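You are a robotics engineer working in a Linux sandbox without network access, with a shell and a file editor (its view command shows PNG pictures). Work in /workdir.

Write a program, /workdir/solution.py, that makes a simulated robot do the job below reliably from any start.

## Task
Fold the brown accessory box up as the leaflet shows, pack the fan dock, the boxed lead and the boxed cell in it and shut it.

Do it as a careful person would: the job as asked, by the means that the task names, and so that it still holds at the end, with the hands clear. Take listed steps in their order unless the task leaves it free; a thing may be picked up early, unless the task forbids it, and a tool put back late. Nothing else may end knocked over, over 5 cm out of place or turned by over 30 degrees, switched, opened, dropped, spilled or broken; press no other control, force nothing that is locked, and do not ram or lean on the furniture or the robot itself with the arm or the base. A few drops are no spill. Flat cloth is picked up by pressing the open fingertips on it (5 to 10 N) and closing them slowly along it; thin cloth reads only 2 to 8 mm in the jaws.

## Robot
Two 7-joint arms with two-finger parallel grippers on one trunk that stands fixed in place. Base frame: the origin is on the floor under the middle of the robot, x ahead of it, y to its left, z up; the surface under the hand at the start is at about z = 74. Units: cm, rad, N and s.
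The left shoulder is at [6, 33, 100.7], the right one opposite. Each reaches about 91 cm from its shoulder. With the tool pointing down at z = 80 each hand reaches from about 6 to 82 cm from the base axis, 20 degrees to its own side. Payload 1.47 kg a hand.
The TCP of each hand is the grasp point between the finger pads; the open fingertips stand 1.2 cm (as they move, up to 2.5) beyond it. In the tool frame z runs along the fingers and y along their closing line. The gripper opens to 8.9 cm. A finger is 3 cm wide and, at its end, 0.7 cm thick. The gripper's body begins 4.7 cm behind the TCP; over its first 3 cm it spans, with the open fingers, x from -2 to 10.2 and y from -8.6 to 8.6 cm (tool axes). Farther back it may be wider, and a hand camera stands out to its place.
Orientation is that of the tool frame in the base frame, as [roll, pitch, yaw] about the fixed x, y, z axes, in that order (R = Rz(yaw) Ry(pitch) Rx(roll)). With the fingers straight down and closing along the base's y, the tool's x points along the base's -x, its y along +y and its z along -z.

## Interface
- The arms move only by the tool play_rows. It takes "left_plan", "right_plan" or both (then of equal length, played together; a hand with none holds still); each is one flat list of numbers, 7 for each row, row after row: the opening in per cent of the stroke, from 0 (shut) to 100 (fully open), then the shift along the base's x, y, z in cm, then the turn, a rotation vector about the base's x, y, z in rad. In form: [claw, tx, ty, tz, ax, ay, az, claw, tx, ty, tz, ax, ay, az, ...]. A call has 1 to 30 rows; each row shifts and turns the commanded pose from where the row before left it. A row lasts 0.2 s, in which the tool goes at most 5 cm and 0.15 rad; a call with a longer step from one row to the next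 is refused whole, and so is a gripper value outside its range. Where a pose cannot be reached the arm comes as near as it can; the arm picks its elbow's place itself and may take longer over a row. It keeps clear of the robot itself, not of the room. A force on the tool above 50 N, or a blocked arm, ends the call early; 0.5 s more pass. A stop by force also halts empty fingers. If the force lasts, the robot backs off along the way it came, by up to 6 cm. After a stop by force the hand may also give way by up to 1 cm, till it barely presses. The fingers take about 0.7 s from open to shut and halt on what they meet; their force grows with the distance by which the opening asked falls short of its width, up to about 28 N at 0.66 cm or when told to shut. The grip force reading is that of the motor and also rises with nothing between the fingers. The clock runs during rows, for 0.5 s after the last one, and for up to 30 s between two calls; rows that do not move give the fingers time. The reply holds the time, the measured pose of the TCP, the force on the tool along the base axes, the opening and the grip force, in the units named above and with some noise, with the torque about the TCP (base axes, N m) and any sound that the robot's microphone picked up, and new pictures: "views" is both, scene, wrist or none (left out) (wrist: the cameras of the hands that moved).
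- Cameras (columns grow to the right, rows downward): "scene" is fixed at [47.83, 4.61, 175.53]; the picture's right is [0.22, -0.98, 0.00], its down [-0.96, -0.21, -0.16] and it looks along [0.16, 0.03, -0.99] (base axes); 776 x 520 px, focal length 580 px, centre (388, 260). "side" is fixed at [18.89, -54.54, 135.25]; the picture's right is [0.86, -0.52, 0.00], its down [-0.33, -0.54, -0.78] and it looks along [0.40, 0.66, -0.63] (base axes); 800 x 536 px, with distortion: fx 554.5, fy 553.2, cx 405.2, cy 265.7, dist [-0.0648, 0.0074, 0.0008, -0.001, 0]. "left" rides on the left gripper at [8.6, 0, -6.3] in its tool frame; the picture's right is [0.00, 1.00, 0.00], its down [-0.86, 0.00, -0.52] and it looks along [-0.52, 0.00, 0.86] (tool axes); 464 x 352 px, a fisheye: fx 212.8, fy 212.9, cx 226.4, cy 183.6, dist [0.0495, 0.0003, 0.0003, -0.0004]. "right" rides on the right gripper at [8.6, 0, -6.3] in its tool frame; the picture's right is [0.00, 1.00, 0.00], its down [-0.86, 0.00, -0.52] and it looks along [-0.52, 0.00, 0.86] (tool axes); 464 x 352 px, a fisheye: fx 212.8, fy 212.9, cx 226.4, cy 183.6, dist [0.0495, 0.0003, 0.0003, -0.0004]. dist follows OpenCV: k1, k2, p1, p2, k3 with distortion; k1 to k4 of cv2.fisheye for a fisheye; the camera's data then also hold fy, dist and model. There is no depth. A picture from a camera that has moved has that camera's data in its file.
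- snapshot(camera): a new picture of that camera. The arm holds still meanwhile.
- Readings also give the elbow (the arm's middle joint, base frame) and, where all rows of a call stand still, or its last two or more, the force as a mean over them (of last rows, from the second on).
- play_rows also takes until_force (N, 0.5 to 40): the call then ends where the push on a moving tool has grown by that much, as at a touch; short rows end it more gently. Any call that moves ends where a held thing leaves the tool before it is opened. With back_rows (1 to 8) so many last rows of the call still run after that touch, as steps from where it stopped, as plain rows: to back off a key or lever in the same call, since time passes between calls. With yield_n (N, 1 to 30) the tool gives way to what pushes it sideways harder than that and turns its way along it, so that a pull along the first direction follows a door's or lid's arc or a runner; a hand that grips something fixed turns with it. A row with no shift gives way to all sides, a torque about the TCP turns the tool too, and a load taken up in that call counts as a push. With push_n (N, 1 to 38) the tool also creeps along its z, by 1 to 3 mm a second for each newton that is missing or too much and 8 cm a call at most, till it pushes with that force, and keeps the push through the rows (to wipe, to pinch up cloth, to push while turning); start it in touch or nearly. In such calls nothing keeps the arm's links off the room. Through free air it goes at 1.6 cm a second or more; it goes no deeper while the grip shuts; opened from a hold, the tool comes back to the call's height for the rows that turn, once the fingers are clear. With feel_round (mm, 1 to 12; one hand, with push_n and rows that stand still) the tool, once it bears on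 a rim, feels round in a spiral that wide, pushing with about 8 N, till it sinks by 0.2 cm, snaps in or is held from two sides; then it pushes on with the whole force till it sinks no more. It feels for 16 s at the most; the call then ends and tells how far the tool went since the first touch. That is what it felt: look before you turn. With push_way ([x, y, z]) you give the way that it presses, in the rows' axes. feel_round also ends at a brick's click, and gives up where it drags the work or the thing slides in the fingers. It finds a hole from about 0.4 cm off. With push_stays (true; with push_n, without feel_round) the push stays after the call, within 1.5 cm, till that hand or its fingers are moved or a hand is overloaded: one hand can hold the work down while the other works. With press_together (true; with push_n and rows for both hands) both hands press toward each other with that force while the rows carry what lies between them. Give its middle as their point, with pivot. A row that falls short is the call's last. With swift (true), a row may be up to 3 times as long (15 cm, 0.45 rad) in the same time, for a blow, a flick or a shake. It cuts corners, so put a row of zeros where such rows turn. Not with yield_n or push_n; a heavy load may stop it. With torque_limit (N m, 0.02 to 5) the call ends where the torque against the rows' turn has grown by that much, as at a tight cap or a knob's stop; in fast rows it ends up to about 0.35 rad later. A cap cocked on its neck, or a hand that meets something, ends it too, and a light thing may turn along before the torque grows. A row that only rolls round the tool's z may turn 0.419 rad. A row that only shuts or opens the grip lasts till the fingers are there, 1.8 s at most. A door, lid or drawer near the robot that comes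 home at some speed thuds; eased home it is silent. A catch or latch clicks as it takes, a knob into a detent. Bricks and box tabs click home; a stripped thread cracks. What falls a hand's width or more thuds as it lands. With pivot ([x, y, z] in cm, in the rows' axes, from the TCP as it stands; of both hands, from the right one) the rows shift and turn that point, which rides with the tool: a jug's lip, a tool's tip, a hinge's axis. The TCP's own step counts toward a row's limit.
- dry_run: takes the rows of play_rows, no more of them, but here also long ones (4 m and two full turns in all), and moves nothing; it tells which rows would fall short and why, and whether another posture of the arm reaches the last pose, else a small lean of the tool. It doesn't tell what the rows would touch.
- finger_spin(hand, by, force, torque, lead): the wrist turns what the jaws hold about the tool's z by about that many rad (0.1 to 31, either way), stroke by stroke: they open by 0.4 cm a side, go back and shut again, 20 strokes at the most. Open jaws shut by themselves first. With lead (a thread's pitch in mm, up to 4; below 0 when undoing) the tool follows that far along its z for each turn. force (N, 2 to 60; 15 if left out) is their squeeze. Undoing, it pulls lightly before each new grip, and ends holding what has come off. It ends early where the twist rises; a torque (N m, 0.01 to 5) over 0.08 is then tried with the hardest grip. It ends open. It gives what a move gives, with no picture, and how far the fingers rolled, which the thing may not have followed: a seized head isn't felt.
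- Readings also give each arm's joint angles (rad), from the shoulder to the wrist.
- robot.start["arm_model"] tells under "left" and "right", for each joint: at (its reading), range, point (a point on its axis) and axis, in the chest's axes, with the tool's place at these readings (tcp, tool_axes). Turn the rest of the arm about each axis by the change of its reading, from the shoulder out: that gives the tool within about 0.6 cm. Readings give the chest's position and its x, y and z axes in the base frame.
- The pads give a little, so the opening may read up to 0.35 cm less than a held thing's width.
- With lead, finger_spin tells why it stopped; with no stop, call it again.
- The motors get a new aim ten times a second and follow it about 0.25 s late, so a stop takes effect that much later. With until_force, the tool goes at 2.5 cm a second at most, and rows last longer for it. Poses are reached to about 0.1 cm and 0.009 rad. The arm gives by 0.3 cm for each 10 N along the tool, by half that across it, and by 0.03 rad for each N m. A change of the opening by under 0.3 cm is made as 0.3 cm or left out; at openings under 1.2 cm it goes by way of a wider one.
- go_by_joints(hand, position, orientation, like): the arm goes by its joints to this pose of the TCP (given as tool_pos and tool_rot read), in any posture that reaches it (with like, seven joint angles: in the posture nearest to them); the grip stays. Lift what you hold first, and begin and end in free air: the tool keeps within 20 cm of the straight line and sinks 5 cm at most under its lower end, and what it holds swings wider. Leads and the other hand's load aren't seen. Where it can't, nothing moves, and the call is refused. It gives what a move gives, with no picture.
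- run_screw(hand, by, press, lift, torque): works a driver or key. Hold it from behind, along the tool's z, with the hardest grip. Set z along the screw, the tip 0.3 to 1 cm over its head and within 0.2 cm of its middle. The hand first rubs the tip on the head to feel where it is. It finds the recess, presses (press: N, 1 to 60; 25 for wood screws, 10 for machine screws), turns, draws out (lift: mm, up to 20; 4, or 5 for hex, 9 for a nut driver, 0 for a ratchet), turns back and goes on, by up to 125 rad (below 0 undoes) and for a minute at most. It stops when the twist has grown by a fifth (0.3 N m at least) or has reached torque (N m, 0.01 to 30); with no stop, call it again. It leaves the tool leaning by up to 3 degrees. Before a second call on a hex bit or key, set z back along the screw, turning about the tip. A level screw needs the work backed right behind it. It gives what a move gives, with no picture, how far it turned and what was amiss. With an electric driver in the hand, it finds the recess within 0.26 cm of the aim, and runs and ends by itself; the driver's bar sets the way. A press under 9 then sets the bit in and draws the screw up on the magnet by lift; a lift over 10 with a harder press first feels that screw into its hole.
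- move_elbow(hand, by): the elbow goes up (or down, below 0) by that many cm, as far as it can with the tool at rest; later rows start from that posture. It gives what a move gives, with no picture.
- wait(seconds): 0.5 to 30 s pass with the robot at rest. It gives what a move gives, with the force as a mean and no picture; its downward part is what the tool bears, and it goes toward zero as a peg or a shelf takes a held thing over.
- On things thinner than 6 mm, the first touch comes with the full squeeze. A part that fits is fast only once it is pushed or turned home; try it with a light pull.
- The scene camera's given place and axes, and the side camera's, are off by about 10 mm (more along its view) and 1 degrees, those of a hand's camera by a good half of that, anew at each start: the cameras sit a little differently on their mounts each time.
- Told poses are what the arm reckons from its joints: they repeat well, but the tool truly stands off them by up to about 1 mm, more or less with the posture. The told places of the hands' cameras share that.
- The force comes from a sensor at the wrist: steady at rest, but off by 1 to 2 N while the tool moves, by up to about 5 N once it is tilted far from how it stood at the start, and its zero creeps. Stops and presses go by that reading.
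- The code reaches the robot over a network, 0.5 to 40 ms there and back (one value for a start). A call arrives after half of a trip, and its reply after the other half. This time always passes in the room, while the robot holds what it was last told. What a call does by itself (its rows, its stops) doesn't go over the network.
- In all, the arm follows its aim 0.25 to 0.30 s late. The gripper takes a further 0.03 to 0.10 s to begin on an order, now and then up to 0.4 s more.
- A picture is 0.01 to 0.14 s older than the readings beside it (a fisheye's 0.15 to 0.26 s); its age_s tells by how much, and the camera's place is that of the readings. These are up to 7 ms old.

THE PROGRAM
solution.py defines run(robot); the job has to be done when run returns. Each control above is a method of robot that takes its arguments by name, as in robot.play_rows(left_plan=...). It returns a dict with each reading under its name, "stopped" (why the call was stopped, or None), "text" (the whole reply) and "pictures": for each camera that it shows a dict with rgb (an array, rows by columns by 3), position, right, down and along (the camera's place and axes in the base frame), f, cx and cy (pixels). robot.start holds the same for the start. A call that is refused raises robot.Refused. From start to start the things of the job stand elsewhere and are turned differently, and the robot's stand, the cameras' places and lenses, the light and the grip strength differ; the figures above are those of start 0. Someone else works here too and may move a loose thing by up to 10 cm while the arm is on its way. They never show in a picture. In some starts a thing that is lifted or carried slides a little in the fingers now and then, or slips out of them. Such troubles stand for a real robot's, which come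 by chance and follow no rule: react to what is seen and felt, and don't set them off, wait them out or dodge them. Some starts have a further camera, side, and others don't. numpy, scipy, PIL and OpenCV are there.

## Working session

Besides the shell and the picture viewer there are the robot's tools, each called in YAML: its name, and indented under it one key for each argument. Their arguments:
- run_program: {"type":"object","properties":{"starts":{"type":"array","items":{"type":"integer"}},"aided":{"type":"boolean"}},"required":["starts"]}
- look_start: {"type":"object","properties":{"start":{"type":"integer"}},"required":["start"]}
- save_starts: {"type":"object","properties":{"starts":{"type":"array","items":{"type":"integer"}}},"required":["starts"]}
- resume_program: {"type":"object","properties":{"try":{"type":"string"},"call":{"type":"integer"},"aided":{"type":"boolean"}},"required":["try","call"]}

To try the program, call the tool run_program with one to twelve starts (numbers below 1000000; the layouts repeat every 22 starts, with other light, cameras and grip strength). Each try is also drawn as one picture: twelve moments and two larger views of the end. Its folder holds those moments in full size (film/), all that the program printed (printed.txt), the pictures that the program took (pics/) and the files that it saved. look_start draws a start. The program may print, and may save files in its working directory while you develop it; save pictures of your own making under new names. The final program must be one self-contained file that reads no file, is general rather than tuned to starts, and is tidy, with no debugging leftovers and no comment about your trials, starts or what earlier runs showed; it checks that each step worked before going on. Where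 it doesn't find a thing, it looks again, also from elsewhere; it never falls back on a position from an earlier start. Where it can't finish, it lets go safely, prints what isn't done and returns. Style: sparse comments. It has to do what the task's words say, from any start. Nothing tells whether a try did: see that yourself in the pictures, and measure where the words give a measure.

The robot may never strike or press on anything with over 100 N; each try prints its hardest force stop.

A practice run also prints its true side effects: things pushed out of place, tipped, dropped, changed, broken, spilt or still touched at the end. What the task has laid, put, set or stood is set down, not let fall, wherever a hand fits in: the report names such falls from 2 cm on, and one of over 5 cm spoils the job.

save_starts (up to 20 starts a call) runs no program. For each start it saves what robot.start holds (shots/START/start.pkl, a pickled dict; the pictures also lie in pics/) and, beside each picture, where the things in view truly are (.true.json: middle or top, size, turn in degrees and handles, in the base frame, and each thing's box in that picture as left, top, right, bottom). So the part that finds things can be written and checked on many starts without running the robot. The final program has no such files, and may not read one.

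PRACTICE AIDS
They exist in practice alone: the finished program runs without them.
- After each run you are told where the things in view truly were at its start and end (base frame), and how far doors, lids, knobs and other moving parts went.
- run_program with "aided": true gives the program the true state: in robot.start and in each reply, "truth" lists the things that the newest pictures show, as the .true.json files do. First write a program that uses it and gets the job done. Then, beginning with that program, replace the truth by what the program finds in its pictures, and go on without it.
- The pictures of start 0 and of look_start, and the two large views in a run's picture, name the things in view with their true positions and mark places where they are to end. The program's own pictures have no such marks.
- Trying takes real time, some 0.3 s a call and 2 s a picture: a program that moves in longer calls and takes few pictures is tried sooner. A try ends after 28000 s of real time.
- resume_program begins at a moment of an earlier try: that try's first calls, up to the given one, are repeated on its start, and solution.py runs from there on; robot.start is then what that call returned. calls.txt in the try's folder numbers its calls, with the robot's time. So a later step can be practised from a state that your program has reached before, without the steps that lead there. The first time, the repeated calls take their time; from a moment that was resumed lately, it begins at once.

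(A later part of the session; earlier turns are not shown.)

```bash
cd /workdir && cat dev/pack.py dev/shape.py; tail -40 runs/070_start120/log.txt; ls runs/070_start120 runs/070_start120/film
```

```text
LOW, HIGH = 2.8, 6.0
Carry = namedtuple("Carry", "hand width lean stops")


def rectangle(frame, x0, x1, y0, y1):
    return np.array([frame.at(x0, y0), frame.at(x1, y0), frame.at(x1, y1), frame.at(x0, y1)])


def raised(place, height):
    return place.moved(Z * height)


def between(a, b):
    way, spin = b.origin - a.origin, b.turn_from(a)
    return [a.moved(k * way, k * spin) for k in np.linspace(0, 1, 2 + int(np.linalg.norm(way) / 8 + abs(spin) / 15))]


def grasp(place, lean, width):
    """The jaws round an item at this place, with the camera toward the place's y."""
    return Pose(place.at(0, 0, 0.4 + 1.5 * sin(lean)), attitude(place.y, lean, -place.y), width)


class Packer(Folder):
    def crowding(self, item, place, width):
        """How far the open fingers would reach into the other items."""
        fingers = [place.at(s * (width / 2 + 1.7), t)[:2] for s in (-1, 1) for t in (-1.5, 0, 1.5)]
        others = [other.corners()[:4, :2].astype(np.float32) for other in self.items if other is not item and other.place]
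        return max([0] + [cv2.pointPolygonTest(outline, tuple(p), True) + 0.5 for outline in others for p in fingers])

    def plan(self, item, routes, leans=(0,), lengthwise=False):
        """The best hand, grip and route for an item that are within reach throughout, or None."""
        options = []
        for quarter in range(4):
            start, width = item.place.moved(0, 90 * quarter), item.size[1 - quarter % 2]
            if width > item.size[1] and not (lengthwise and width < 7.8):
                continue
            for stops in routes(start):
                stops = [start, *stops]
                way = [place for a, b in zip(stops, stops[1:]) for place in between(a, b)]
                cost = 0.5 * len(way) + 20 * self.crowding(item, start, width) + 3 * (width - item.size[1])
                cost += sum(3 * (self.top.room_at(place.origin) < 1) + 5 * self.top.stands_at(place.at(0, 10)) for place in way)
                for lean, (hand, y) in product(leans, zip(HANDS, (33, -33))):
                    effort = 0.2 * lean + 0.05 * abs(start.origin[1] - y) - 4 * self.hovers(hand, grasp(raised(start, 11), lean, width))
                    options.append((cost + effort, Carry(hand, width, lean, stops), [raised(start, 12), *way]))
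        for _, carry, way in sorted(options, key=lambda option: option[0]):
            if self.arms.reaches(carry.hand, *[grasp(place, carry.lean, carry.width) for place in way]):
                return carry

    def ways_in(self, box, item, start):
        """Routes to the item's berth: low over the table, round the lid, then over a wall."""
        x, y, _ = box.local(start.origin)
        for s, skew in ((s, skew) for s in (NEAR, FAR) for skew in ((0, 25, -25) if y < -9 else (0,))):
            heading = box.heading - 90 * s * box.side
            if abs(x) < SIDE_X and abs(y) < FRONT_Y:
                stops = [(x, y, HIGH, start.heading)]
            elif y >= -9:
                k = min(1, 1 / max(abs(x) / 15.5, y / 14))
                stops = [(x, y, LOW, start.heading), (k * x, k * y, LOW, heading), (k * x, k * y, HIGH, heading)]
            else:
                stops = [(x, y, LOW, start.heading), (x, min(y, -38), LOW, start.heading)]
                stops += [(15.5 * s, along, z, heading + skew) for along, z in ((-38, LOW), (-16, LOW), (-11, HIGH))]
            stops += [(*item.berth, HIGH, heading), (*item.berth, CARD, heading)]
            yield [Frame(box.at(*stop[:3]), stop[3], 1) for stop in stops]

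    def look_for(self, item, views, near=None):
        """Looks for an item on the table and in the box, everywhere or only near a point."""
        areas = [(False, np.arange(self.top.edge, 100, 0.4), np.arange(-75, 70, 0.4))]
        if near is not None:
            areas = [(False, *[np.arange(c - 13, c + 13, 0.3) for c in near[:2]])]
        if near is None or (abs(self.box.local(near)[:2]) < 10).all():
            areas.insert(near is None, (True, *[np.arange(c - 8, c + 8, 0.25) for c in self.box.origin[:2]]))
        for item.on_card, xs, ys in areas:
            if item.find(views, xs, ys, self.table + CARD * item.on_card):
                return True
        return False

    def hunt(self, item):
        """Looks for an item all over the table, from above and then from other places."""
        for hand in HANDS:
            self.park(hand)
        if self.look_for(item, self.views(*self.mounts)):
            return
        for hand, y in (("left", 8), ("left", 42), ("right", -15), ("right", -48)):
            self.travel(hand, Pose(vec(self.top.edge + 14, y, self.table + 26), attitude(X, 20, -X)), 22)
            found = self.look_for(item, self.views(hand))
            self.park(hand)
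            if found:
                return
        raise Failed("the %s is not to be seen" % item.name)

    def hovers(self, hand, pose):
        aim = self.arms.aim[hand]
        return np.linalg.norm(aim.tip - pose.tip) < 4 and np.trace(aim.R.T @ pose.R) > 2.8

    def hover(self, hand, pose):
        """Comes to a pose from the robot's side, clear of what stands at the back of the table."""
        self.make_way(hand, pose)
        if not self.hovers(hand, pose):
            self.travel(hand, pose.shifted(-X * max(0, pose.tip[0] - self.top.edge - 25)), 20)
            self.arms.move(hand, pose.shifted(Z * (self.arms.aim[hand].tip[2] - pose.tip[2])))
        self.arms.move(hand, pose)

    def holds(self, carry):
        return -0.8 < self.arms.width(carry.hand) - carry.width < 0.35

    def pick(self, item, planner):
        """Finds the item from above and takes it; returns how to carry it, or None."""
        arms = self.arms
        carry = planner()
        if not carry:
            return None
        seen = item.place
        self.hover(carry.hand, grasp(raised(carry.stops[0], 11), carry.lean, min(STROKE, carry.width + 2)))
        if not self.look_for(item, self.views(carry.hand), seen.origin):
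            self.hunt(item)
            return None
        hand, carry = carry.hand, planner()
        log("   seen", item.name, item.score, item.place.origin - TRUE[item.name]["centre"], carry and (carry.hand, carry.width, carry.lean))
        if not carry or carry.hand != hand or not self.hovers(hand, grasp(raised(carry.stops[0], 11), carry.lean, carry.width)):
            return None
        start, gap = carry.stops[0], 1.0 if self.crowding(item, carry.stops[0], carry.width) else 2.0
        jaws = min(STROKE, carry.width + gap)
        arms.move(hand, grasp(raised(start, 6), carry.lean, jaws))
        if arms.move(hand, grasp(start, carry.lean, jaws), until_force=8):
            arms.move(hand, *[grasp(start, carry.lean, carry.width - 1.2)] * 3)
            log("   grip", arms.width(hand), arms.force(hand))
            if self.holds(carry):
                return carry
        self.let_go(hand, jaws)

    def let_go(self, hand, width):
        self.arms.grip(hand, min(STROKE, width))
        self.rise(hand, 12)

    def bring(self, carry, stops):
        """Carries what the hand holds through these places; False if it is lost or meets something."""
        poses = [grasp(stop, carry.lean, carry.width - 1.2) for stop in stops]
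        return self.arms.move(carry.hand, *poses, step=2.0, swing=0.1, carrying=True) and self.holds(carry)

    def set_down(self, carry):
        """Lowers what the hand holds until it stands; False if that is on top of something."""
        arms, hand = self.arms, carry.hand
        low = self.table + 0.4 + 1.5 * sin(carry.lean)
        if arms.shift(hand, Z * (low + 1.1 - arms.aim[hand].tip[2]), until_force=6, carrying=True):
            arms.shift(hand, -1.45 * Z, step=0.15, until_force=4, carrying=True)
        log("   down %.2f" % (arms.pose(hand).tip[2] - low), arms.force(hand), arms.width(hand))
        return arms.pose(hand).tip[2] < low + 1.6

    def deliver(self, item, carry, aim=None):
        """Carries an item along its route, sets it down and looks where it is."""
        hand = carry.hand
        try:
            if self.bring(carry, carry.stops[1:-1]) and aim:
                self.bring(carry, [aim()])
        finally:
            if self.holds(carry) and not self.set_down(carry):
                passed = np.argmin([np.linalg.norm(stop.origin - self.arms.pose(hand).tip) for stop in carry.stops[:-1]])
                self.arms.shift(hand, Z * (self.table + HIGH + 0.4 - self.arms.aim[hand].tip[2]), carrying=True)
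                self.bring(carry, carry.stops[max(1, passed):0:-1])
                self.set_down(carry)
            self.let_go(hand, carry.width + 0.8)
        if not self.look_for(item, self.views(hand), self.arms.pose(hand).tip):
            self.hunt(item)
        log("   put", item.score, self.box.local(item.place.origin), self.box.local(vec(*TRUE[item.name]["centre"])))

    def put_aside(self, item, busy):
        """Moves an item to a bare spot outside the busy part of the table, from which it can be packed."""
        top, radius = self.top, np.hypot(*item.size[:2]) / 2
        others = [other.corners()[:4] for other in self.items if other is not item and not other.packed]
        free = (top.room > radius) & ~top.cover(busy, radius + 1) & ~top.cover(others, radius + 2.3)
        spots = grid(top.xs, top.ys, self.table)[::2, ::2][free[::2, ::2]]
        spots = spots[np.hypot(spots[:, 0] - 6, abs(spots[:, 1]) - 33) < 68]
        spots = spots[np.argsort(0.2 * np.linalg.norm(spots - item.place.origin, axis=1) - np.minimum(top.room_at(spots), 10))]
        lift = LOW if max(self.angles.values(), default=0) < 10 else HIGH

        choice = []
        while len(spots) and len(choice) < 6:
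            choice.append(spots[0])
            spots = spots[np.linalg.norm(spots - spots[0], axis=1) > 10]

        def planner():
            for spot in [*choice, self.box.at(0, 0, CARD)]:
                def routes(start):
                    goals = [Frame(spot, start.heading + spin, 1) for spin in (0, 45, -45)]
                    return [[raised(start, lift), raised(goal, lift), goal] for goal in goals]

                if carry := self.plan(item, routes, (0, 15, 25, 35), lengthwise=True):
                    return carry
            raise Failed("the %s cannot be set aside" % item.name)

        if carry := self.pick(item, planner):
            self.deliver(item, carry)

    def busy(self, work):
        """Where the blank and the fingers will go while it is brought to the work place and folded there."""
        box = self.box
        outlines = [rectangle(work, -18.5, 18.5, -27, 15), rectangle(work, -5, 5, -43, 30), rectangle(work, -10.5, 10.5, -34, 20),
                    rectangle(box, -18.5, 0, -2, 6)]
        for k in np.linspace(0, 1, 12):
            place = box.moved(k * (work.origin - box.origin), k * work.turn_from(box))
            outlines += [rectangle(place, -15.5, 15.5, -14.5, 14.5), rectangle(place, -10.3, 10.3, -33.4, 19.7), rectangle(place, -14, 14, -28.5, 0)]
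        return outlines

    def work_place(self):
        """Square to the table, and wholly on it if that leaves the far side in reach and clear of the leaflet."""
        top, side = self.top, self.box.side
        x = max(48, top.edge + 17) if top.edge < 38.5 else np.clip(top.edge + 11, 51, 55.5)
        while x > max(43, top.edge + 11) and any(top.stands_at(vec(x + 22.5, side * y)) for y in range(-20, 21, 4)):
            x -= 0.5
        return Frame((x, 6 * side, self.table), 90 * side, side)

    def make_room(self, items):
        """Sets aside those of the items that are in the way or out of easy reach."""
        for _ in range(12):
            busy = self.busy(self.work)
            awkward = [item for item in items if (self.top.cover(busy, 0) & self.top.cover([item.corners()[:4]], 0)).any()
                       or not self.plan(item, lambda start: self.ways_in(self.work, item, start))]
            if not awkward:
                return
            self.put_aside(awkward[0], busy)
        raise Failed("the table could not be cleared for folding")

    def in_berth(self, item):
        corners = self.box.local(item.corners()[:4])
        return (abs(corners[:, 0]) < 8.6).all() and (abs(corners[:, 1]) < 6.8).all() and np.linalg.norm(corners.mean(0)[:2] - item.berth) < 1.2

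    def pack(self, item):
        def planner():
            return self.plan(item, lambda start: self.ways_in(self.box, item, start))

        def over_berth():
            self.locate()
            return Frame(self.box.at(*item.berth, HIGH), self.box.heading + round(carry.stops[-1].turn_from(self.box) / 90) * 90, 1)

        for _ in range(8):
            if not planner():
                self.put_aside(item, self.busy(self.box))
                continue
            self.make_way(planner().hand, grasp(self.box, 0, 0))
            if carry := self.pick(item, planner):
                self.deliver(item, carry, over_berth)
                self.locate()
            if self.in_berth(item):
                item.packed = True
                return
        raise Failed("the %s does not lie in the box" % item.name)


# The blank, in cm. x runs across the box, y toward its front wall.
CARD = 0.3
SIDE_X, WALL = 9.65, 4.9
FRONT_Y, BACK_Y = 8.15, -8.15
EAR_Y, EAR = 7.75, 5.8
ROLL_TOP, INNER = 0.72, 4.6
LID, FLAP = 15.3, 4.0
WING_X, WING = 9.2, 3.8
FLAP_Y = BACK_Y - WALL - LID
NEAR, FAR = -1, 1


class Frame:
    """The box's axes; `side` is 1 if the front wall is worked on from the left, else -1."""

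    def __init__(self, origin, heading, side):
        self.origin, self.heading, self.side = np.array(origin, float), heading, side
        self.y = vec(cos(heading), sin(heading), 0)
        self.x = np.cross(self.y, Z) * side
        self.axes = np.column_stack([self.x, self.y, Z])

    def at(self, x, y, z=0.0):
        return self.origin + self.axes @ vec(x, y, z)

    def local(self, point):
        return (point - self.origin) @ self.axes

    def moved(self, by, degrees=0.0):
        return Frame(self.origin + by, self.heading + degrees, self.side)

    def turn_from(self, other):
        return (self.heading - other.heading + 180) % 360 - 180


def named(part, sign):
    return ("near " if sign < 0 else "far ") + part


def cut_blank():
    """Each panel's parent, a point of its crease, the way out from there and its outline; parents come first."""
    def across(*half):
        return [*half, *[(-x, y) for x, y in half[::-1]]]

    top, inner, lid = FRONT_Y + WALL, FRONT_Y + WALL + ROLL_TOP, BACK_Y - WALL
    end = inner + INNER
    panels = {
        "base": (None, (0, 0), Y, across((SIDE_X, BACK_Y), (SIDE_X, FRONT_Y))),
        "front wall": ("base", (0, FRONT_Y), Y, across((9.5, FRONT_Y), (9.5, top))),
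        "wall top": ("front wall", (0, top), Y, across((9.2, top), (9.2, inner))),
        "inner wall": ("wall top", (0, inner), Y, across((9.1, inner), (9.1, end), (7, end), (6.8, end + 0.3), (3.7, end + 0.3), (3.5, end))),
        "back wall": ("base", (0, BACK_Y), -Y, across((9.5, BACK_Y), (9.5, lid))),
        "lid": ("back wall", (0, lid), -Y, across((WING_X, lid), (WING_X, FLAP_Y))),
        "flap": ("lid", (0, FLAP_Y), -Y, across((8.4, FLAP_Y), (7.5, FLAP_Y - FLAP))),
    }
    wing = [(WING_X, -13.6), (10.7, -14.6), (12.1, -16.3), (WING_X + WING, -18.4), (WING_X + WING, -26.3), (WING_X, -27.7)]
    side = [(SIDE_X, -EAR_Y), (SIDE_X + WALL, -EAR_Y), (SIDE_X + WALL, EAR_Y), (SIDE_X, EAR_Y)]
    ear = [(9.85, EAR_Y), (14.35, EAR_Y), (14.35, EAR_Y + EAR - 1.7), (13.4, EAR_Y + EAR), (9.85, EAR_Y + EAR)]
    for s in (NEAR, FAR):
        panels[named("side", s)] = ("base", (s * SIDE_X, 0), s * X, np.multiply(side, (s, 1)))
        panels[named("wing", s)] = ("lid", (s * WING_X, 0), s * X, np.multiply(wing, (s, 1)))
        for part, e in (("front ear", 1), ("back ear", -1)):
            panels[named(part, s)] = (named("side", s), (0, e * EAR_Y), e * Y, np.multiply(ear, (s, e)))
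    return panels


def along_outline(corners, step=0.8):
    corners = np.column_stack([corners, np.zeros(len(corners))])
    pieces = [np.linspace(a, b, int(np.linalg.norm(b - a) / step) + 1, endpoint=False) for a, b in zip(corners, np.roll(corners, -1, 0))]
    return np.vstack(pieces)


BLANK = cut_blank()
RIMS = {name: np.array([along_outline(panel[3]) + Z * z for z in (0, CARD)]) for name, panel in BLANK.items()}


def folded(box, angles):
    """The rims of each panel's two faces in the base frame."""
    places, rims = {None: (box.axes, box.origin)}, []
    for name, (parent, crease, out, _) in BLANK.items():
        R, t = places[parent]
        bend, crease = turn(np.cross(out, Z), angles.get(name, 0.0)), vec(*crease, CARD / 2)
        places[name] = R @ bend, t + R @ (crease - bend @ crease)
        rims.append(RIMS[name] @ places[name][0].T + places[name][1])
    return rims
 [lifted #552] 51.5 6.1 -179 t1 LID=14 FL=82
 [released #556] 51.5 6.1 -179 t0 LID=-1 FL=84
 [lid up #565] 51.6 6.0 -179 t1 BW=91 LID=15
   located 0.98 err [0.02 0.08] -0.3 BW 44/91 [look #571] 51.6 6.0 -179 t0 LID=0
== pack the fan dock
   located 1.01 err [0.02 0.08] -0.3 BW 44/91 [look #575]  
   seen fan dock [0.72 0.84 0.85] [ 0.05 -0.36 -1.  ] ('left', 5.4, 0)
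   grip 5.4 [-0.2  0.   0.7]
   located 0.97 err [ 0.03 -0.04] -0.4 [look #590]  BW=43
   down 0.15 [ 0.1 -0.2  0.8] 5.4
   put [0.41 0.88 0.74] [ 4.65 -0.26  0.3 ] [ 4.67 -0.02  1.3 ]
   located 0.98 err [ 0.05 -0.03] -0.5 [look #601]  
== pack the boxed lead
   located 0.99 err [ 0.06 -0.07] -0.5 WT 63/82 [look #605]  
   seen boxed lead [0.86 0.91 0.11] [ 0.1  -0.31 -0.9 ] ('left', 4.4, 0)
   grip 4.33 [-0.2 -0.2  0.6]
   located 0.95 err [ 0.04 -0.07] -0.3 WT 59/82 [look #620]  
   down 0.15 [-0.2  0.1  0.8] 4.33
   put [0.91 0.82 0.11] [-3.22  2.05  0.3 ] [-3.2   2.31  1.2 ]
   located 0.99 err [ 0.05 -0.07] -0.4 WT 51/82 [look #631]  
== pack the boxed cell
   located 0.96 err [ 0.01 -0.06] -0.4 WT 45/82 [look #635]  
   seen boxed cell [0.84 0.86 0.19] [ 0.05  0.12 -1.  ] ('right', 2.6, 0)
   grip 2.6 [-0.7  0.2  0.9]
   located 0.98 err [-0.01  0.15] -0.1 WT 45/82 [look #653]  
   down 0.23 [0.  0.2 1. ] 2.6
   put [0.89 0.87 0.12] [-3.26 -2.99  0.3 ] [-3.25 -3.08  1.3 ]
   located 0.94 err [-0.03  0.11] -0.1 WT 45/82 [look #664]  
== shut the box
   located 0.94 err [-0.04  0.11] -0.1 WT 45/82 [look #668]  
   located 0.95 err [-0.02  0.08] -0.2 WT 45/82 BW 43/43 [look #675]  
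   pressed [-8.1  1.6 20.3] 2.244   hold [-2.5  1.6 21.1] [0.11 8.15 5.08]
   located 0.94 err [-0.06  0.09] 0.0 WT 47/82 [look #684]  IW=97
 [up #691] 51.6 6.0 -179 t1 BW=91 LID=15
 [half #694] 51.6 6.0 -179 t0 LID=55
 [ajar #698]  LID=69
 [guided #702]  LID=75 FL=106
   located 0.95 err [-0.02 -0.07] 0.2 WT 46/83 L 87/86 [look #715]  LID=86 FL=91
 [shut #718]  
The box is folded, packed and shut.
runs/070_start120:
calls.txt
film
film.png
log.txt
pics
printed.txt
solution.py
state_0062.pkl
state_0073.pkl
state_0080.pkl
state_0105.pkl
state_0109.pkl
state_0116.pkl
state_0127.pkl
state_0139.pkl
state_0145.pkl
state_0171.pkl
state_0175.pkl
state_0187.pkl
state_0192.pkl
state_0203.pkl
state_0208.pkl
state_0219.pkl
state_0223.pkl
state_0235.pkl
state_0240.pkl
state_0251.pkl
state_0256.pkl
state_0267.pkl
state_0271.pkl
state_0278.pkl
state_0295.pkl
state_0313.pkl
state_0351.pkl
state_0363.pkl
state_0369.pkl
state_0395.pkl
state_0400.pkl
state_0423.pkl
state_0446.pkl
state_0469.pkl
state_0494.pkl
state_0499.pkl
state_0525.pkl
state_0529.pkl
state_0537.pkl
state_0546.pkl
state_0571.pkl
state_0575.pkl
state_0590.pkl
state_0601.pkl
state_0605.pkl
state_0620.pkl
state_0631.pkl
state_0635.pkl
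state_0653.pkl
state_0664.pkl
state_0668.pkl
state_0675.pkl
state_0684.pkl
state_0715.pkl
view_0006.pkl
view_0007.pkl
view_0008.pkl
view_0009.pkl
view_0012.pkl
view_0021.pkl
view_0024.pkl
view_0028.pkl
view_0034.pkl
view_0044.pkl
view_0050.pkl
view_0058.pkl
view_0060.pkl
view_0061.pkl
view_0062.pkl
view_0071.pkl
view_0072.pkl
view_0073.pkl
view_0078.pkl
view_0079.pkl
view_0080.pkl
view_0103.pkl
view_0104.pkl
view_0105.pkl
view_0107.pkl
view_0108.pkl
view_0109.pkl
view_0114.pkl
view_0115.pkl
view_0116.pkl
view_0125.pkl
view_0126.pkl
view_0127.pkl
view_0137.pkl
view_0138.pkl
view_0139.pkl
view_0143.pkl
view_0144.pkl
view_0145.pkl
view_0169.pkl
view_0170.pkl
view_0171.pkl
view_0173.pkl
view_0174.pkl
view_0175.pkl
view_0185.pkl
view_0186.pkl
view_0187.pkl
view_0190.pkl
view_0191.pkl
view_0192.pkl
view_0201.pkl
view_0202.pkl
view_0203.pkl
view_0206.pkl
view_0207.pkl
view_0208.pkl
view_0217.pkl
view_0218.pkl
view_0219.pkl
view_0221.pkl
view_0222.pkl
view_0223.pkl
view_0233.pkl
view_0234.pkl
view_0235.pkl
view_0238.pkl
view_0239.pkl
view_0240.pkl
view_0249.pkl
view_0250.pkl
view_0251.pkl
view_0254.pkl
view_0255.pkl
view_0256.pkl
view_0265.pkl
view_0266.pkl
view_0267.pkl
view_0269.pkl
view_0270.pkl
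view_0271.pkl
view_0276.pkl
view_0277.pkl
view_0278.pkl
view_0293.pkl
view_0294.pkl
view_0295.pkl
view_0311.pkl
view_0312.pkl
view_0313.pkl
view_0349.pkl
view_0350.pkl
view_0351.pkl
view_0361.pkl
view_0362.pkl
view_0363.pkl
view_0367.pkl
view_0368.pkl
view_0369.pkl
view_0393.pkl
view_0394.pkl
view_0395.pkl
view_0398.pkl
view_0399.pkl
view_0400.pkl
view_0421.pkl
view_0422.pkl
view_0423.pkl
view_0444.pkl
view_0445.pkl
view_0446.pkl
view_0467.pkl
view_0468.pkl
view_0469.pkl
view_0492.pkl
view_0493.pkl
view_0494.pkl
view_0497.pkl
view_0498.pkl
view_0499.pkl
view_0523.pkl
view_0524.pkl
view_0525.pkl
view_0527.pkl
view_0528.pkl
view_0529.pkl
view_0535.pkl
view_0536.pkl
view_0537.pkl
view_0544.pkl
view_0545.pkl
view_0546.pkl
view_0569.pkl
view_0570.pkl
view_0571.pkl
view_0573.pkl
view_0574.pkl
view_0575.pkl
view_0582.pkl
view_0588.pkl
view_0589.pkl
view_0590.pkl
view_0597.pkl
view_0599.pkl
view_0600.pkl
view_0601.pkl
view_0603.pkl
view_0604.pkl
view_0605.pkl
view_0612.pkl
view_0618.pkl
view_0619.pkl
view_0620.pkl
view_0627.pkl
view_0629.pkl
view_0630.pkl
view_0631.pkl
view_0633.pkl
view_0634.pkl
view_0635.pkl
view_0644.pkl
view_0651.pkl
view_0652.pkl
view_0653.pkl
view_0660.pkl
view_0662.pkl
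view_0663.pkl
view_0664.pkl
view_0666.pkl
view_0667.pkl
view_0668.pkl
view_0673.pkl
view_0674.pkl
view_0675.pkl
view_0682.pkl
view_0683.pkl
view_0684.pkl
view_0713.pkl
view_0714.pkl
view_0715.pkl

runs/070_start120/film:
00_0s.png
01_89s.png
02_262s.png
03_360s.png
04_513s.png
05_675s.png
06_768s.png
07_844s.png
08_905s.png
09_956s.png
10_1040s.png
11_1041s.png
```

```bash
cd /workdir && tail -32 runs/070_start120/calls.txt | cut -c1-400; echo; tail -14 runs/070_start122/log.txt;  tail -14 runs/070_start121/log.txt; tail -32 runs/070_start122/calls.txt | cut -c1-300
```

```text
687 985.2 s play_rows
688 998.7 s play_rows
689 1000.4 s play_rows
690 1000.4 s snapshot
691 1000.4 s snapshot
692 1003.5 s play_rows
693 1003.5 s snapshot
694 1003.5 s snapshot
695 1005.3 s play_rows
696 1006.6 s play_rows
697 1006.6 s snapshot
698 1006.7 s snapshot
699 1008.6 s play_rows
700 1009.6 s play_rows
701 1009.6 s snapshot
702 1009.6 s snapshot
703 1012.2 s play_rows
704 1013.5 s play_rows
705 1014.7 s play_rows
706 1030.2 s wait
707 1032.0 s play_rows
708 1033.4 s play_rows
709 1034.5 s go_by_joints
710 1036.7 s play_rows
711 1039.2 s go_by_joints
712 1040.2 s wait
713 1040.2 s snapshot
714 1040.2 s snapshot
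715 1040.3 s snapshot
716 1040.5 s snapshot
717 1040.6 s snapshot
718 1040.6 s snapshot

   put [0.85 0.87 0.21] [-3.3  -2.86  0.3 ] [-3.29 -2.99  1.42]
   located 0.95 err [ 0.12 -0.05] -0.3 WT 51/84 [look #598]  
== shut the box
   located 1.01 err [ 0.13 -0.04] -0.3 WT 51/84 [look #602]  
   located 0.95 err [ 0.01 -0.08] -0.1 WT 51/84 BW 43/43 [look #609]  
   pressed [-8.   2.1 18.9] 2.183   hold [-2.5  0.2 19.6] [0.01 8.1  5.13]
   located 0.99 err [-0.02 -0.15] -0.0 WT 52/84 [look #618]  IW=95
 [up #625] 53.1 6.1 -179 t1 BW=91 LID=14
 [half #628] 53.1 6.1 -179 t0 LID=55
 [ajar #632]  LID=70
 [guided #636] 53.2 6.1 -179 t0 LID=76 FL=111
   located 0.97 err [ 0.13 -0.02] 0.4 WT 52/84 L 94/91 [look #649] 53.1 6.1 -179 t0 BW=87 LID=91 FL=89
 [shut #652]  
The box is folded, packed and shut.
   put [0.85 0.94 0.22] [-3.27 -2.78  0.3 ] [-3.16 -2.85  1.28]
   located 0.96 err [0.03 0.11] -0.3 [look #671]  
== shut the box
   located 0.94 err [0.03 0.09] -0.3 [look #675]  
   located 0.96 err [0.07 0.01] -0.1 BW 46/43 [look #682]  
   pressed [-7.7  1.4 18.7] 2.335   hold [-3.4  1.4 21.4] [0.06 8.23 5.07]
   located 1.00 err [0.08 0.08] -0.1 [look #691]  
 [up #698] 49.0 5.8 -179 t1 BW=91 LID=16
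 [half #701] 49.0 5.8 -179 t0 LID=56
 [ajar #705]  LID=70
 [guided #709] 49.0 5.9 -179 t0 LID=77 FL=108
   located 0.97 err [0.08 0.07] 0.1 L 92/91 [look #722]  nBE=91 WT=81 BW=87 LID=91 FL=89
 [shut #725]  
The box is folded, packed and shut.
621 894.3 s play_rows
622 907.8 s play_rows
623 909.6 s play_rows
624 909.6 s snapshot
625 909.7 s snapshot
626 912.7 s play_rows
627 912.7 s snapshot
628 912.8 s snapshot
629 914.5 s play_rows
630 915.9 s play_rows
631 916.0 s snapshot
632 916.0 s snapshot
633 918.0 s play_rows
634 919.0 s play_rows
635 919.0 s snapshot
636 919.1 s snapshot
637 921.6 s play_rows
638 923.0 s play_rows
639 924.2 s play_rows
640 939.7 s wait
641 941.5 s play_rows
642 942.9 s play_rows
643 944.9 s go_by_joints
644 946.3 s play_rows
645 948.8 s go_by_joints
646 949.8 s wait
647 949.8 s snapshot
648 949.9 s snapshot
649 950.0 s snapshot
650 950.3 s snapshot
651 950.3 s snapshot
652 950.4 s snapshot
```

View /workdir/runs/070_start120/film.png

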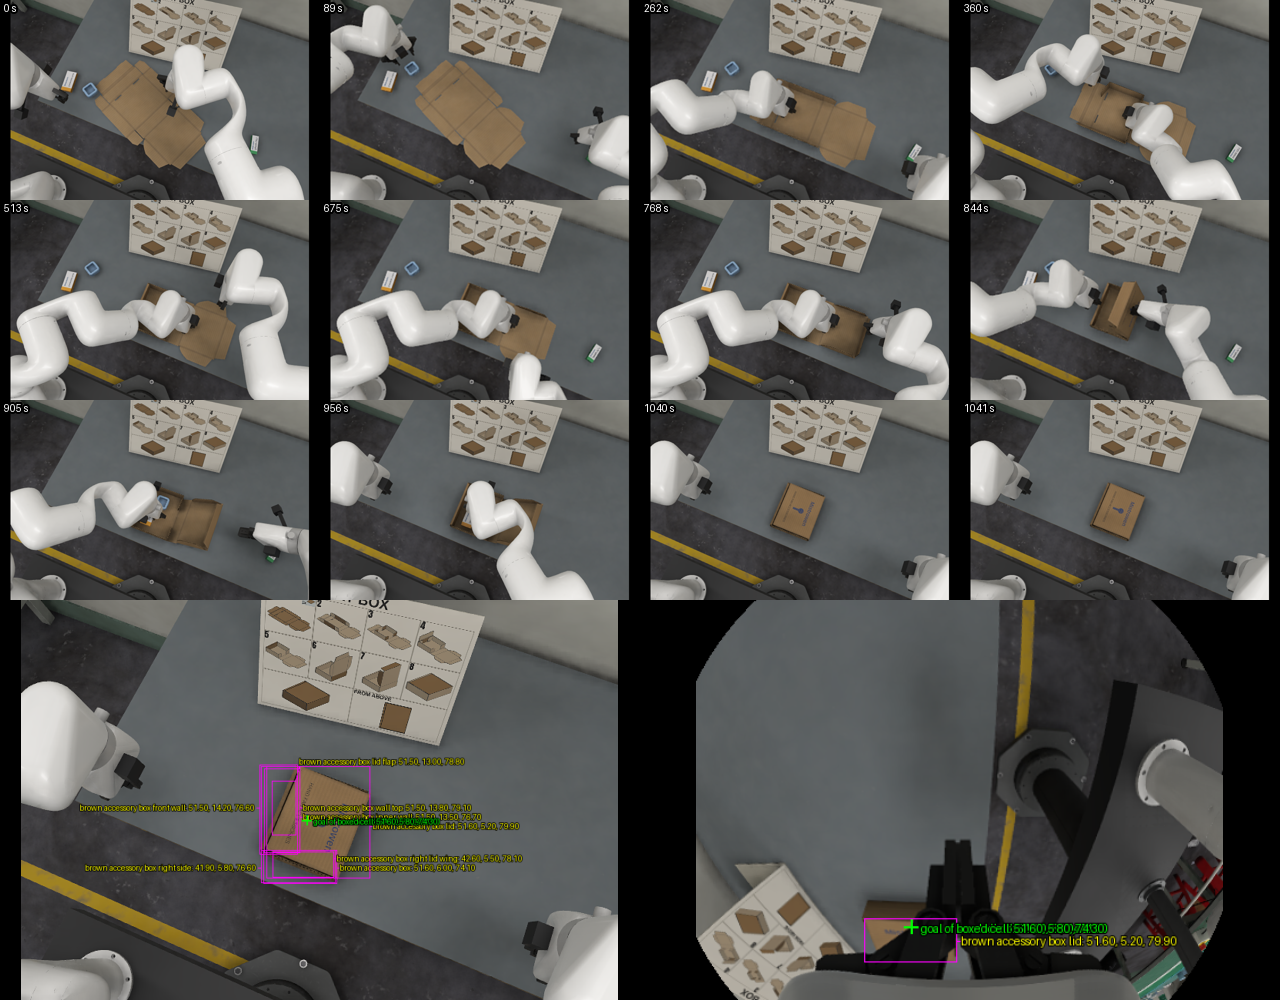

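```bash
cd /workdir && cat dev/see.py dev/aid.py
```

```text
def ramp(values, low, high):
    return np.clip((values - low) / (high - low), 0, 1)


class View:
    """A picture, with what in it is card and what is hidden by the robot."""

    def __init__(self, camera, picture, links, mount, grey=None):
        self.camera, self.lens, self.mount = camera, picture, mount
        self.axes = np.column_stack([picture[k] for k in ("right", "down", "along")])
        self.raw = cv2.GaussianBlur(picture["rgb"].astype(np.float32), (0, 0), 0.8) + 1
        self.known = np.ones(self.raw.shape[:2], np.uint8)
        if camera in HANDS:
            self.known[300:] = 0
        for hand, (centres, radii) in links.items():
            distances = np.linalg.norm(centres - picture["position"], axis=1)
            for (u, v), radius, distance in zip(self.project(centres), radii, distances):
                if hand != camera and distance > radius + 1 and abs(u) + abs(v) < 3000:
                    cv2.circle(self.known, (int(u), int(v)), int(picture["f"] * np.arcsin(radius / distance) * 1.15), 0, -1)
        self.balance(self.guess_grey() if grey is None else grey)
        self.known &= (self.rgb.max(2) > 0.42) | ((self.rgb.max(2) > 0.25) & (self.card > 0.9))

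    def guess_grey(self):
        pixels = self.raw[::3, ::3][self.known[::3, ::3] > 0]
        pixels = pixels[pixels[:, 1] > 0.5 * np.median(pixels)]
        tints, tint, grey = np.log(pixels[:, ::2] / pixels[:, 1:2]), np.zeros(2), np.median(pixels, 0)
        for reach in (0.3, 0.2, 0.1):
            near = np.linalg.norm(tints - tint, axis=1) < reach
            if near.any():
                tint = np.median(tints[near], 0)
                grey = np.median(pixels[near, 1]) * np.exp(vec(tint[0], 0, tint[1]))
        return grey

    def balance(self, grey):
        """Rates the colours against that of the table."""
        self.rgb = self.raw / grey.astype(np.float32)
        r, g, b = np.moveaxis(self.rgb, 2, 0)
        self.warmth = r - b
        brown = abs((r - g) / np.maximum(r - b, 0.01) - 0.45) < 0.22
        self.card = ramp(r / b, 1.28, 1.6) * brown
        self.paint = {"blue": ramp(b / r, 1.13, 1.28), "green": ramp(g / np.maximum(r, b), 1.08, 1.2),
                      "orange": ramp((r - b) * r / b, 1.35, 1.8) * brown, "white": ramp(self.rgb.min(2), 1.12, 1.32) * (r < 1.25 * b)}
        self.light = np.log(self.rgb.max(2))

    def project(self, points, mount=None):
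        lens, mount = self.lens, self.mount if mount is None else mount
        p = ((points - lens["position"]) @ self.axes - mount[:3]) @ Rotation.from_rotvec(mount[3:]).as_matrix()
        side, k = np.linalg.norm(p[..., :2], axis=-1, keepdims=True) + 1e-9, lens.get("dist", np.zeros(5))
        if lens.get("model") == "fisheye":
            a = np.arctan2(side, p[..., 2:])
            uv = p[..., :2] / side * a * np.polyval([*k[3::-1], 1], np.minimum(a, 1.6) ** 2)
        else:
            uv = p[..., :2] / np.maximum(p[..., 2:], 1e-3)
            r2, swap = np.minimum((uv ** 2).sum(-1, keepdims=True), 2), vec(k[3], k[2])
            uv = uv * (np.polyval([k[4], k[1], k[0], 1], r2) + 2 * (np.clip(uv, -2, 2) @ swap)[..., None]) + r2 * swap
        return uv * (lens["f"], lens.get("fy", lens["f"])) + (lens["cx"], lens["cy"])

    def sample(self, image, uv):
        grid = uv.reshape(-1, uv.shape[-2], 2).astype(np.float32)
        return cv2.remap(image.astype(np.float32), grid, None, cv2.INTER_LINEAR).reshape(uv.shape[:-1] + image.shape[2:])

    def silhouette(self, rims):
        mask = np.zeros_like(self.known)
        for rim in rims:
            under, over = np.rint(np.clip(self.project(rim), -2000, 2000) * 8).astype(np.int32)
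            for outline in (under, over, (under + over) // 2):
                cv2.fillPoly(mask, [outline], 1, shift=3)
        return mask

    def agreement(self, rims):
        return float(((2 * self.card - 1) * self.known * self.silhouette(rims)).sum()) / self.lens["f"] ** 2

    def edges(self, rims, reach):
        """Pairs points of the model's outline with the card's edge: their indices, normals and places in the picture."""
        mask = self.silhouette(rims)
        flat = [self.project(rim) for rim in rims]
        uv = np.concatenate([(p + np.roll(p, -1, 1)) / 2 for p in flat], 1).reshape(-1, 2)
        step = np.concatenate([np.roll(p, -1, 1) - p for p in flat], 1).reshape(-1, 2)
        normal = step[:, ::-1] * (1, -1) / (np.linalg.norm(step, axis=1, keepdims=True) + 1e-9)
        cover = self.sample(mask, uv[:, None] + normal[:, None] * vec(-3, -1.3, 1.3, 3)[:, None])
        normal *= np.where(cover[:, 3] > cover[:, 0], -1, 1)[:, None]
        index = np.flatnonzero((abs(cover[:, 0] - cover[:, 3]) > 0.9) & (cover[:, 1:3].min(1) < 0.35))
        self.in_sight = 0
        if not len(index):
            return index, normal[index], uv[index]
        offsets = np.arange(-reach - 3, reach + 3.1, 0.5)
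        line = uv[index, None] + normal[index, None] * offsets[:, None]
        warmth, card, known = (self.sample(image, line) for image in (self.warmth, self.card, self.known))
        self.in_sight = int((known[:, len(offsets) // 2 - 6:len(offsets) // 2 + 7].min(1) > 0.9).sum())
        drop = (warmth[:, 4:-8] - warmth[:, 8:-4]) * (card[:, :-12] > 0.6) * (card[:, 12:] < 0.4) * (known[:, :-12] * known[:, 12:] > 0.9)
        best = (drop / (1 + (offsets[6:-6] / reach) ** 2)).argmax(1)
        weight = np.maximum(drop - 0.6 * drop[np.arange(len(best)), best][:, None], 0) * (abs(np.arange(drop.shape[1]) - best[:, None]) < 4)
        good = (drop.max(1) > 0.02) & (weight.sum(1) > 0)
        found = (weight @ offsets[6:-6])[good] / weight.sum(1)[good]
        index = index[good]
        return index, normal[index], uv[index] + normal[index] * found[:, None]


def rim_points(rims):
    return np.concatenate([(p + np.roll(p, -1, 1)) / 2 for p in rims], 1).reshape(-1, 3)


def fit_box(views, box, angles, spread, reaches=(12, 8, 5, 3, 3), calibrate=False):
    """Fits the box's place, the angles named in `spread` and, to calibrate, the cameras' mounts to the card's edges.

    Also returns, for each view, how many points of the outline lie on an edge and how many are in sight.
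    """
    names = list(spread)
    mounts = {v.camera: v.mount for v in views}
    cameras = list(mounts) if calibrate else []
    sigma = [3, 3, 1e-4, 8, *spread.values()]
    for camera in cameras:
        sigma += [0.6] * 3 + [0.011] * 3 if camera in HANDS else [1.2] * 3 + [0.02] * 3
    sigma, start = np.array(sigma), {c: m.copy() for c, m in mounts.items()}

    def state(p):
        p = p * sigma
        moves = dict(zip(cameras, p[4 + len(names):].reshape(-1, 6)))
        return (box.moved(p[:3], p[3]), {**angles, **{n: angles.get(n, 0) + a for n, a in zip(names, p[4:])}},
                {c: start[c] + moves.get(c, 0) for c in start})

    def misses(p):
        place, bends, sits = state(p)
        points = rim_points(folded(place, bends))
        return np.concatenate([((v.project(points[i], sits[v.camera]) - uv) * n).sum(1) for v, (i, n, uv) in zip(views, pairs)])

    p = np.zeros(len(sigma))
    for reach in reaches:
        rims = folded(*state(p)[:2])
        pairs = [v.edges(rims, reach) for v in views]
        miss = misses(p)
        J = np.column_stack([(misses(p + 1e-3 * e) - miss) / 1e-3 for e in np.eye(len(p))])
        step = np.zeros(len(p))
        for _ in range(6):
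            weight = 0.3 / (1 + ((miss + J @ step) / (0.3 * reach)) ** 2)
            step = -np.linalg.solve(J.T @ (J * weight[:, None]) + np.eye(len(p)), J.T @ (weight * miss) + p)
        p += step
        for camera, mount in state(p)[2].items():
            mounts[camera][:] = mount
    hits = np.split(abs(misses(p)) < 2, np.cumsum([len(pair[0]) for pair in pairs])[:-1])
    return (*state(p)[:2], np.array([(hit.sum(), view.in_sight) for hit, view in zip(hits, views)]))


def plan_view(views, points, image=lambda view: 2 * view.card - 1):
    """The views' mean of an image at these points, and how many of them see each point."""
    total = count = 0
    for view in views:
        uv = view.project(points)
        seen = view.sample(view.known, uv) > 0.9
        values = view.sample(image(view), uv)
        total, count = total + values * (seen[..., None] if values.ndim > seen.ndim else seen), count + seen
    return total / np.maximum(count[..., None] if np.ndim(total) > count.ndim else count, 1), count


def grid(xs, ys, z):
    return np.stack(np.meshgrid(xs, ys, [z], indexing="ij"), -1)[:, :, 0].astype(float)


def find_box(views, table, angles, side=None):
    """Searches the whole table for the box's outline."""
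    cell, half = 0.5, 72
    xs, ys = np.arange(-20, 135, cell), np.arange(-90, 90, cell)
    card = plan_view(views, grid(xs, ys, table + CARD))[0].astype(np.float32)
    best = (-np.inf, None)
    for heading in range(-180, 180, 4) if side is None else range(30 * side, 154 * side, 4 * side):
        shape = np.zeros((2 * half + 1,) * 2, np.uint8)
        for rim in folded(Frame(np.zeros(3), heading, side or 1), angles):
            cv2.fillPoly(shape, [np.rint(rim[0, :, 1::-1] / cell + half).astype(np.int32)], 1)
        template = 2.0 * shape - cv2.dilate(shape, np.ones((7, 7), np.uint8))
        _, score, _, (j, i) = cv2.minMaxLoc(cv2.matchTemplate(card, template.astype(np.float32), cv2.TM_CCORR))
        if score > best[0]:
            best = score, Frame((xs[i + half], ys[j + half], table), heading, side or (1 if heading >= 0 else -1))
    return best[1]


def table_greys(views, box):
    """The colour that each camera gives the table round the flat blank."""
    ring = np.array([[box.at(x, y) for x in (-19, -17, 17, 19) for y in range(-26, 15)] + [box.at(x, y) for x in range(-14, 15) for y in (-37, -35, 21, 23)]])
    seen = {view.camera: [] for view in views}
    for view in views:
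        uv = view.project(ring)
        seen[view.camera] += list(view.sample(view.raw, uv)[view.sample(view.known, uv) > 0.9])
    greys = {}
    for camera, pixels in seen.items():
        if len(pixels) > 20:
            pixels = np.array(pixels)
            level = np.percentile(pixels[:, 1], 60)
            greys[camera] = np.median(pixels[abs(pixels[:, 1] / level - 1) < 0.15], 0)
    return greys


def likeliest(views, box, angles, names):
    """The angles of the named panels that explain the pictures best; of equally good ones, the nearest to those expected."""
    trials = np.array(list(product(np.arange(0, 105, 8.0), repeat=len(names))))
    scores = np.array([sum(view.agreement(folded(box, {**angles, **dict(zip(names, trial))})) for view in views) for trial in trials])
    fair = trials[scores >= scores.max() - 0.03 ** len(names) * np.ptp(scores)]
    return dict(zip(names, fair[abs(fair - [angles.get(name, 0) for name in names]).sum(1).argmin()]))


def track_box(views, box, angles, names):
    """The box's place and angles from those last known, and the share of its outline that the pictures bear out."""
    if names:
        angles = {**angles, **likeliest(views, box, angles, names)}
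    spread = {name: 6.0 for name, angle in angles.items() if angle > 10 or name in names}
    box, angles, counts = fit_box(views, box, angles, spread)
    return box, angles, counts[:, 0].sum() / (counts[:, 1].sum() + 20)


import pickle, sys, zlib
np.set_printoptions(precision=2, suppress=True, linewidth=200)
TRUE = {}
SHORT = {"right side": "nS", "left side": "fS", "right front ear": "nFE", "left front ear": "fFE", "right back ear": "nBE", "left back ear": "fBE",
         "front wall": "FW", "wall top": "WT", "inner wall": "IW", "back wall": "BW", "lid": "LID", "lid flap": "FL", "right lid wing": "nW", "left lid wing": "fW"}
ROBOT = [None]
LAST = {}
QUIET = False
TABLE = [74.0]


def log(*a, **k):
    print(*a, **k)


def truth(cams=None, pics=None):
    seen = {}
    for c in cams or HANDS:
        r = ROBOT[0].snapshot(camera=c)
        if pics is not None:
            pics.update(r["pictures"])
        for t in r.get("truth") or []:
            seen[t["name"].replace("brown accessory box", "").strip() or "box"] = t
    TRUE.update(seen)
    return seen


def show(tag, s):
    b = s.get("box")
    ch = []
    for k, v in SHORT.items():
        if k in s and abs(s[k]["now"] - LAST.get(k, 0)) > 1.5:
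            LAST[k] = s[k]["now"]
            ch.append("%s=%.0f" % (v, s[k]["now"]))
    pos = b and "%.1f %.1f %.0f t%.0f" % (*b["centre"][:2], b["yaw"], b["tilt"])
    print(" [%s #%d]" % (tag, ROBOT[0].n), pos if pos != LAST.get("pos") else "", " ".join(ch))
    LAST["pos"] = pos


def note(tag, cams=None):
    show(tag, truth(cams))


def true_name(name, side):
    name = name.replace("near", "right" if side > 0 else "left").replace("far", "left" if side > 0 else "right")
    return name.replace("wing", "lid wing").replace("flap", "lid flap")


NAMES = [named(p, s) for p in ("side", "front ear", "back ear", "wing") for s in (-1, 1)] + ["front wall", "wall top", "inner wall", "back wall", "lid", "flap"]


def true_frame(s, side=None):
    b = s["box"]
    heading = b["yaw"] + 270.0
    if "right side" in s and "left side" in s:
        d = np.array(s["left side"]["pivot"]) - s["right side"]["pivot"]
        h = np.degrees(np.arctan2(d[1], d[0])) + 90
        heading += np.clip((h - heading + 180) % 360 - 180, -0.5, 0.5)
    heading = (heading + 180) % 360 - 180
    return Frame([b["centre"][0], b["centre"][1], TABLE[0]], heading, side or (1 if heading > 0 else -1))


PlainJob, plain_run = Job, run
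SH = lambda n: "".join(w[0] for w in n.split()).upper() + ("i" if "wing" in n else "")


class Job(PlainJob):
    """Saves every picture that the program takes, and compares with the truth."""
    why = None

    def view(self, camera):
        r = ROBOT[0].snapshot(camera=camera)
        p = r["pictures"][camera]
        self.seen = {t["name"].replace("brown accessory box", "").strip() or "box": t for t in r.get("truth") or []}
        TRUE.update(self.seen)
        pickle.dump(dict(camera=camera, pic={**p, "rgb": cv2.imencode(".png", p["rgb"])[1]}, links={h: self.arms.links(h) for h in HANDS}, truth=dict(TRUE), seen=list(self.seen),
                         why=self.why, mounts={c: m.copy() for c, m in self.mounts.items()}, greys=self.greys, angles=dict(self.angles),
                         box=self.box and (self.box.origin, self.box.heading, self.box.side)), open("view_%04d.pkl" % ROBOT[0].n, "wb"))
        return View(camera, p, {h: self.arms.links(h) for h in HANDS}, self.mounts[camera], self.greys.get(camera))

    def locate(self, *names):
        self.why = (ROBOT[0].n, "locate", names)
        try:
            return super().locate(*names)
        finally:
            self.why = (ROBOT[0].n, "other", ())
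            pickle.dump(self.state(), open("state_%04d.pkl" % ROBOT[0].n, "wb"))
            if "box" in TRUE:
                t = true_frame(TRUE, self.box.side)
                A = {n: TRUE.get(true_name(n, t.side), {"now": 0})["now"] for n in NAMES}
                print(" err", t.local(self.box.origin)[:2], "%.1f" % self.box.turn_from(t),
                      *["%s %.0f/%.0f" % (SH(n), a, A[n]) for n, a in self.angles.items() if n in names or abs(a - A[n]) > 12], end="")
            show("look", TRUE)

    def state(self):
        fr = lambda f: f and (f.origin.tolist(), float(f.heading), f.side)
        return dict(mounts={c: m.tolist() for c, m in self.mounts.items()}, greys={c: m.tolist() for c, m in self.greys.items()}, table=float(self.table), box=fr(self.box),
                    work=fr(self.work), angles={n: float(a) for n, a in self.angles.items()}, holding=self.holding, items=[(fr(i.place), i.packed) for i in self.items],
                    edge=float(self.top.edge), room=zlib.compress(np.clip(self.top.room, 0, 12).astype(np.uint8).tobytes()))

    def __init__(self, robot):
        if STATE:
            robot.start.setdefault("pictures", {})
        super().__init__(robot)
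        if STATE:
            s, fr = STATE, lambda f: f and Frame(*f)
            self.mounts, self.greys = ({c: np.array(m) for c, m in s[k].items()} for k in ("mounts", "greys"))
            self.table, self.box, self.work, self.angles, self.holding = s["table"], fr(s["box"]), fr(s["work"]), s["angles"], s["holding"]
            for i, (f, p) in zip(self.items, s["items"]):
                i.place, i.packed = fr(f), p
            t = self.top = Table.__new__(Table)
            t.xs, t.ys, t.edge = np.arange(15, 100, 0.5), np.arange(-75, 75, 0.5), s["edge"]
            t.room = np.frombuffer(zlib.decompress(s["room"]), np.uint8).reshape(len(t.xs), -1).astype(float)

    def steps(self):
        return [(w, f) for k, (w, f) in enumerate(super().steps()) if FIRST <= k <= LAST_STEP]


def run(robot):
    ROBOT[0] = Spy(robot)
    if TERSE:
        sys.stdout = open("log.txt", "w", buffering=1)
    plain_run(ROBOT[0])
    if TERSE:
        sys.stdout = sys.__stdout__
        print("".join(l[:160] for l in open("log.txt") if re.search("Could not|Not done|The box is|REFUSED", l)))


STATE, FIRST, LAST_STEP, TERSE = None, 0, 99, True


class Spy:
    def __init__(self, robot):
        self.r = robot
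        self.n = 0
        self.start = robot.start
        self.Refused = robot.Refused
        if "arm_model" not in self.start:
            self.start["arm_model"] = MODEL

    def __getattr__(self, name):
        def call(**kw):
            self.n += 1
            try:
                rep = getattr(self.r, name)(**kw)
            except self.r.Refused as e:
                print("REFUSED", name, str(e)[:200])
                raise
            x = [l for l in rep["text"].split("\n") if not l.startswith(("left", "right", "chest", "t:", "stops so far")) and "as much as was asked" not in l and "left the tool" not in l]
            if x and name != "snapshot":
                print("NOTE", self.n, name, [l[:150] for l in x])
            return rep
        return call


MODEL = {'left': {'at': [1.32732, -0.70721, -0.76376, 2.18533, -0.46653, 1.51704, -2.41554], 'range': [[-3.05433, 3.05433], [-2.02458, 2.05949], [-3.05433, 3.05433], [-0.05236, 3.15905], [-3.05433, 3.05433], [-1.65806, 3.10669], [-3.05433, 3.05433]], 'point': [[6.0, 33.0, 0.0], [6.0, 33.0, 0.0], [1.41, 51.48, 22.27], [5.63, 49.55, 24.74], [33.81, 29.21, 29.77], [33.81, 29.21, 29.77], [39.48, 24.17, 20.06]], 'axis': [[0.0, 0.0, -1.0], [0.9705, 0.2411, 0.0], [0.1567, -0.6306, -0.7602], [0.5742, 0.6844, -0.4493], [-0.7469, 0.6627, 0.0549], [0.6637, 0.748, -0.0002], [0.001, -0.0006, 1.0]], 'slides': [False, False, False, False, False, False, False], 'tcp': [39.47, 24.18, 5.08], 'tool_axes': [[-1.0, -0.0003, 0.001], [-0.0002, 1.0, 0.0006], [-0.001, 0.0006, -1.0]]}, 'right': {'at': [0.50615, -0.00646, 0.06842, 1.96262, 0.00017, 1.1849, -2.56651], 'range': [[-3.05433, 3.05433], [-2.02458, 2.05949], [-3.05433, 3.05433], [-0.05236, 3.15905], [-3.05433, 3.05433], [-1.65806, 3.10669], [-3.05433, 3.05433]], 'point': [[6.0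, -33.0, 0.0], [6.0, -33.0, 0.0], [5.84, -33.09, 29.3], [10.24, -30.24, 29.33], [39.33, -11.41, 23.64], [39.33, -11.41, 23.64], [45.72, -7.28, 13.94]], 'axis': [[0.0, 0.0, 1.0], [-0.4848, 0.8746, 0.0], [-0.0056, -0.0031, 1.0], [-0.5434, 0.8395, -0.0004], [0.778, 0.5034, -0.376], [-0.5433, 0.8395, -0.0002], [0.0005, 0.0001, -1.0]], 'slides': [False, False, False, False, False, False, False], 'tcp': [45.73, -7.28, -1.04], 'tool_axes': [[-1.0, 0.0006, -0.0005], [0.0006, 1.0, 0.0001], [0.0005, 0.0001, -1.0]]}}
```

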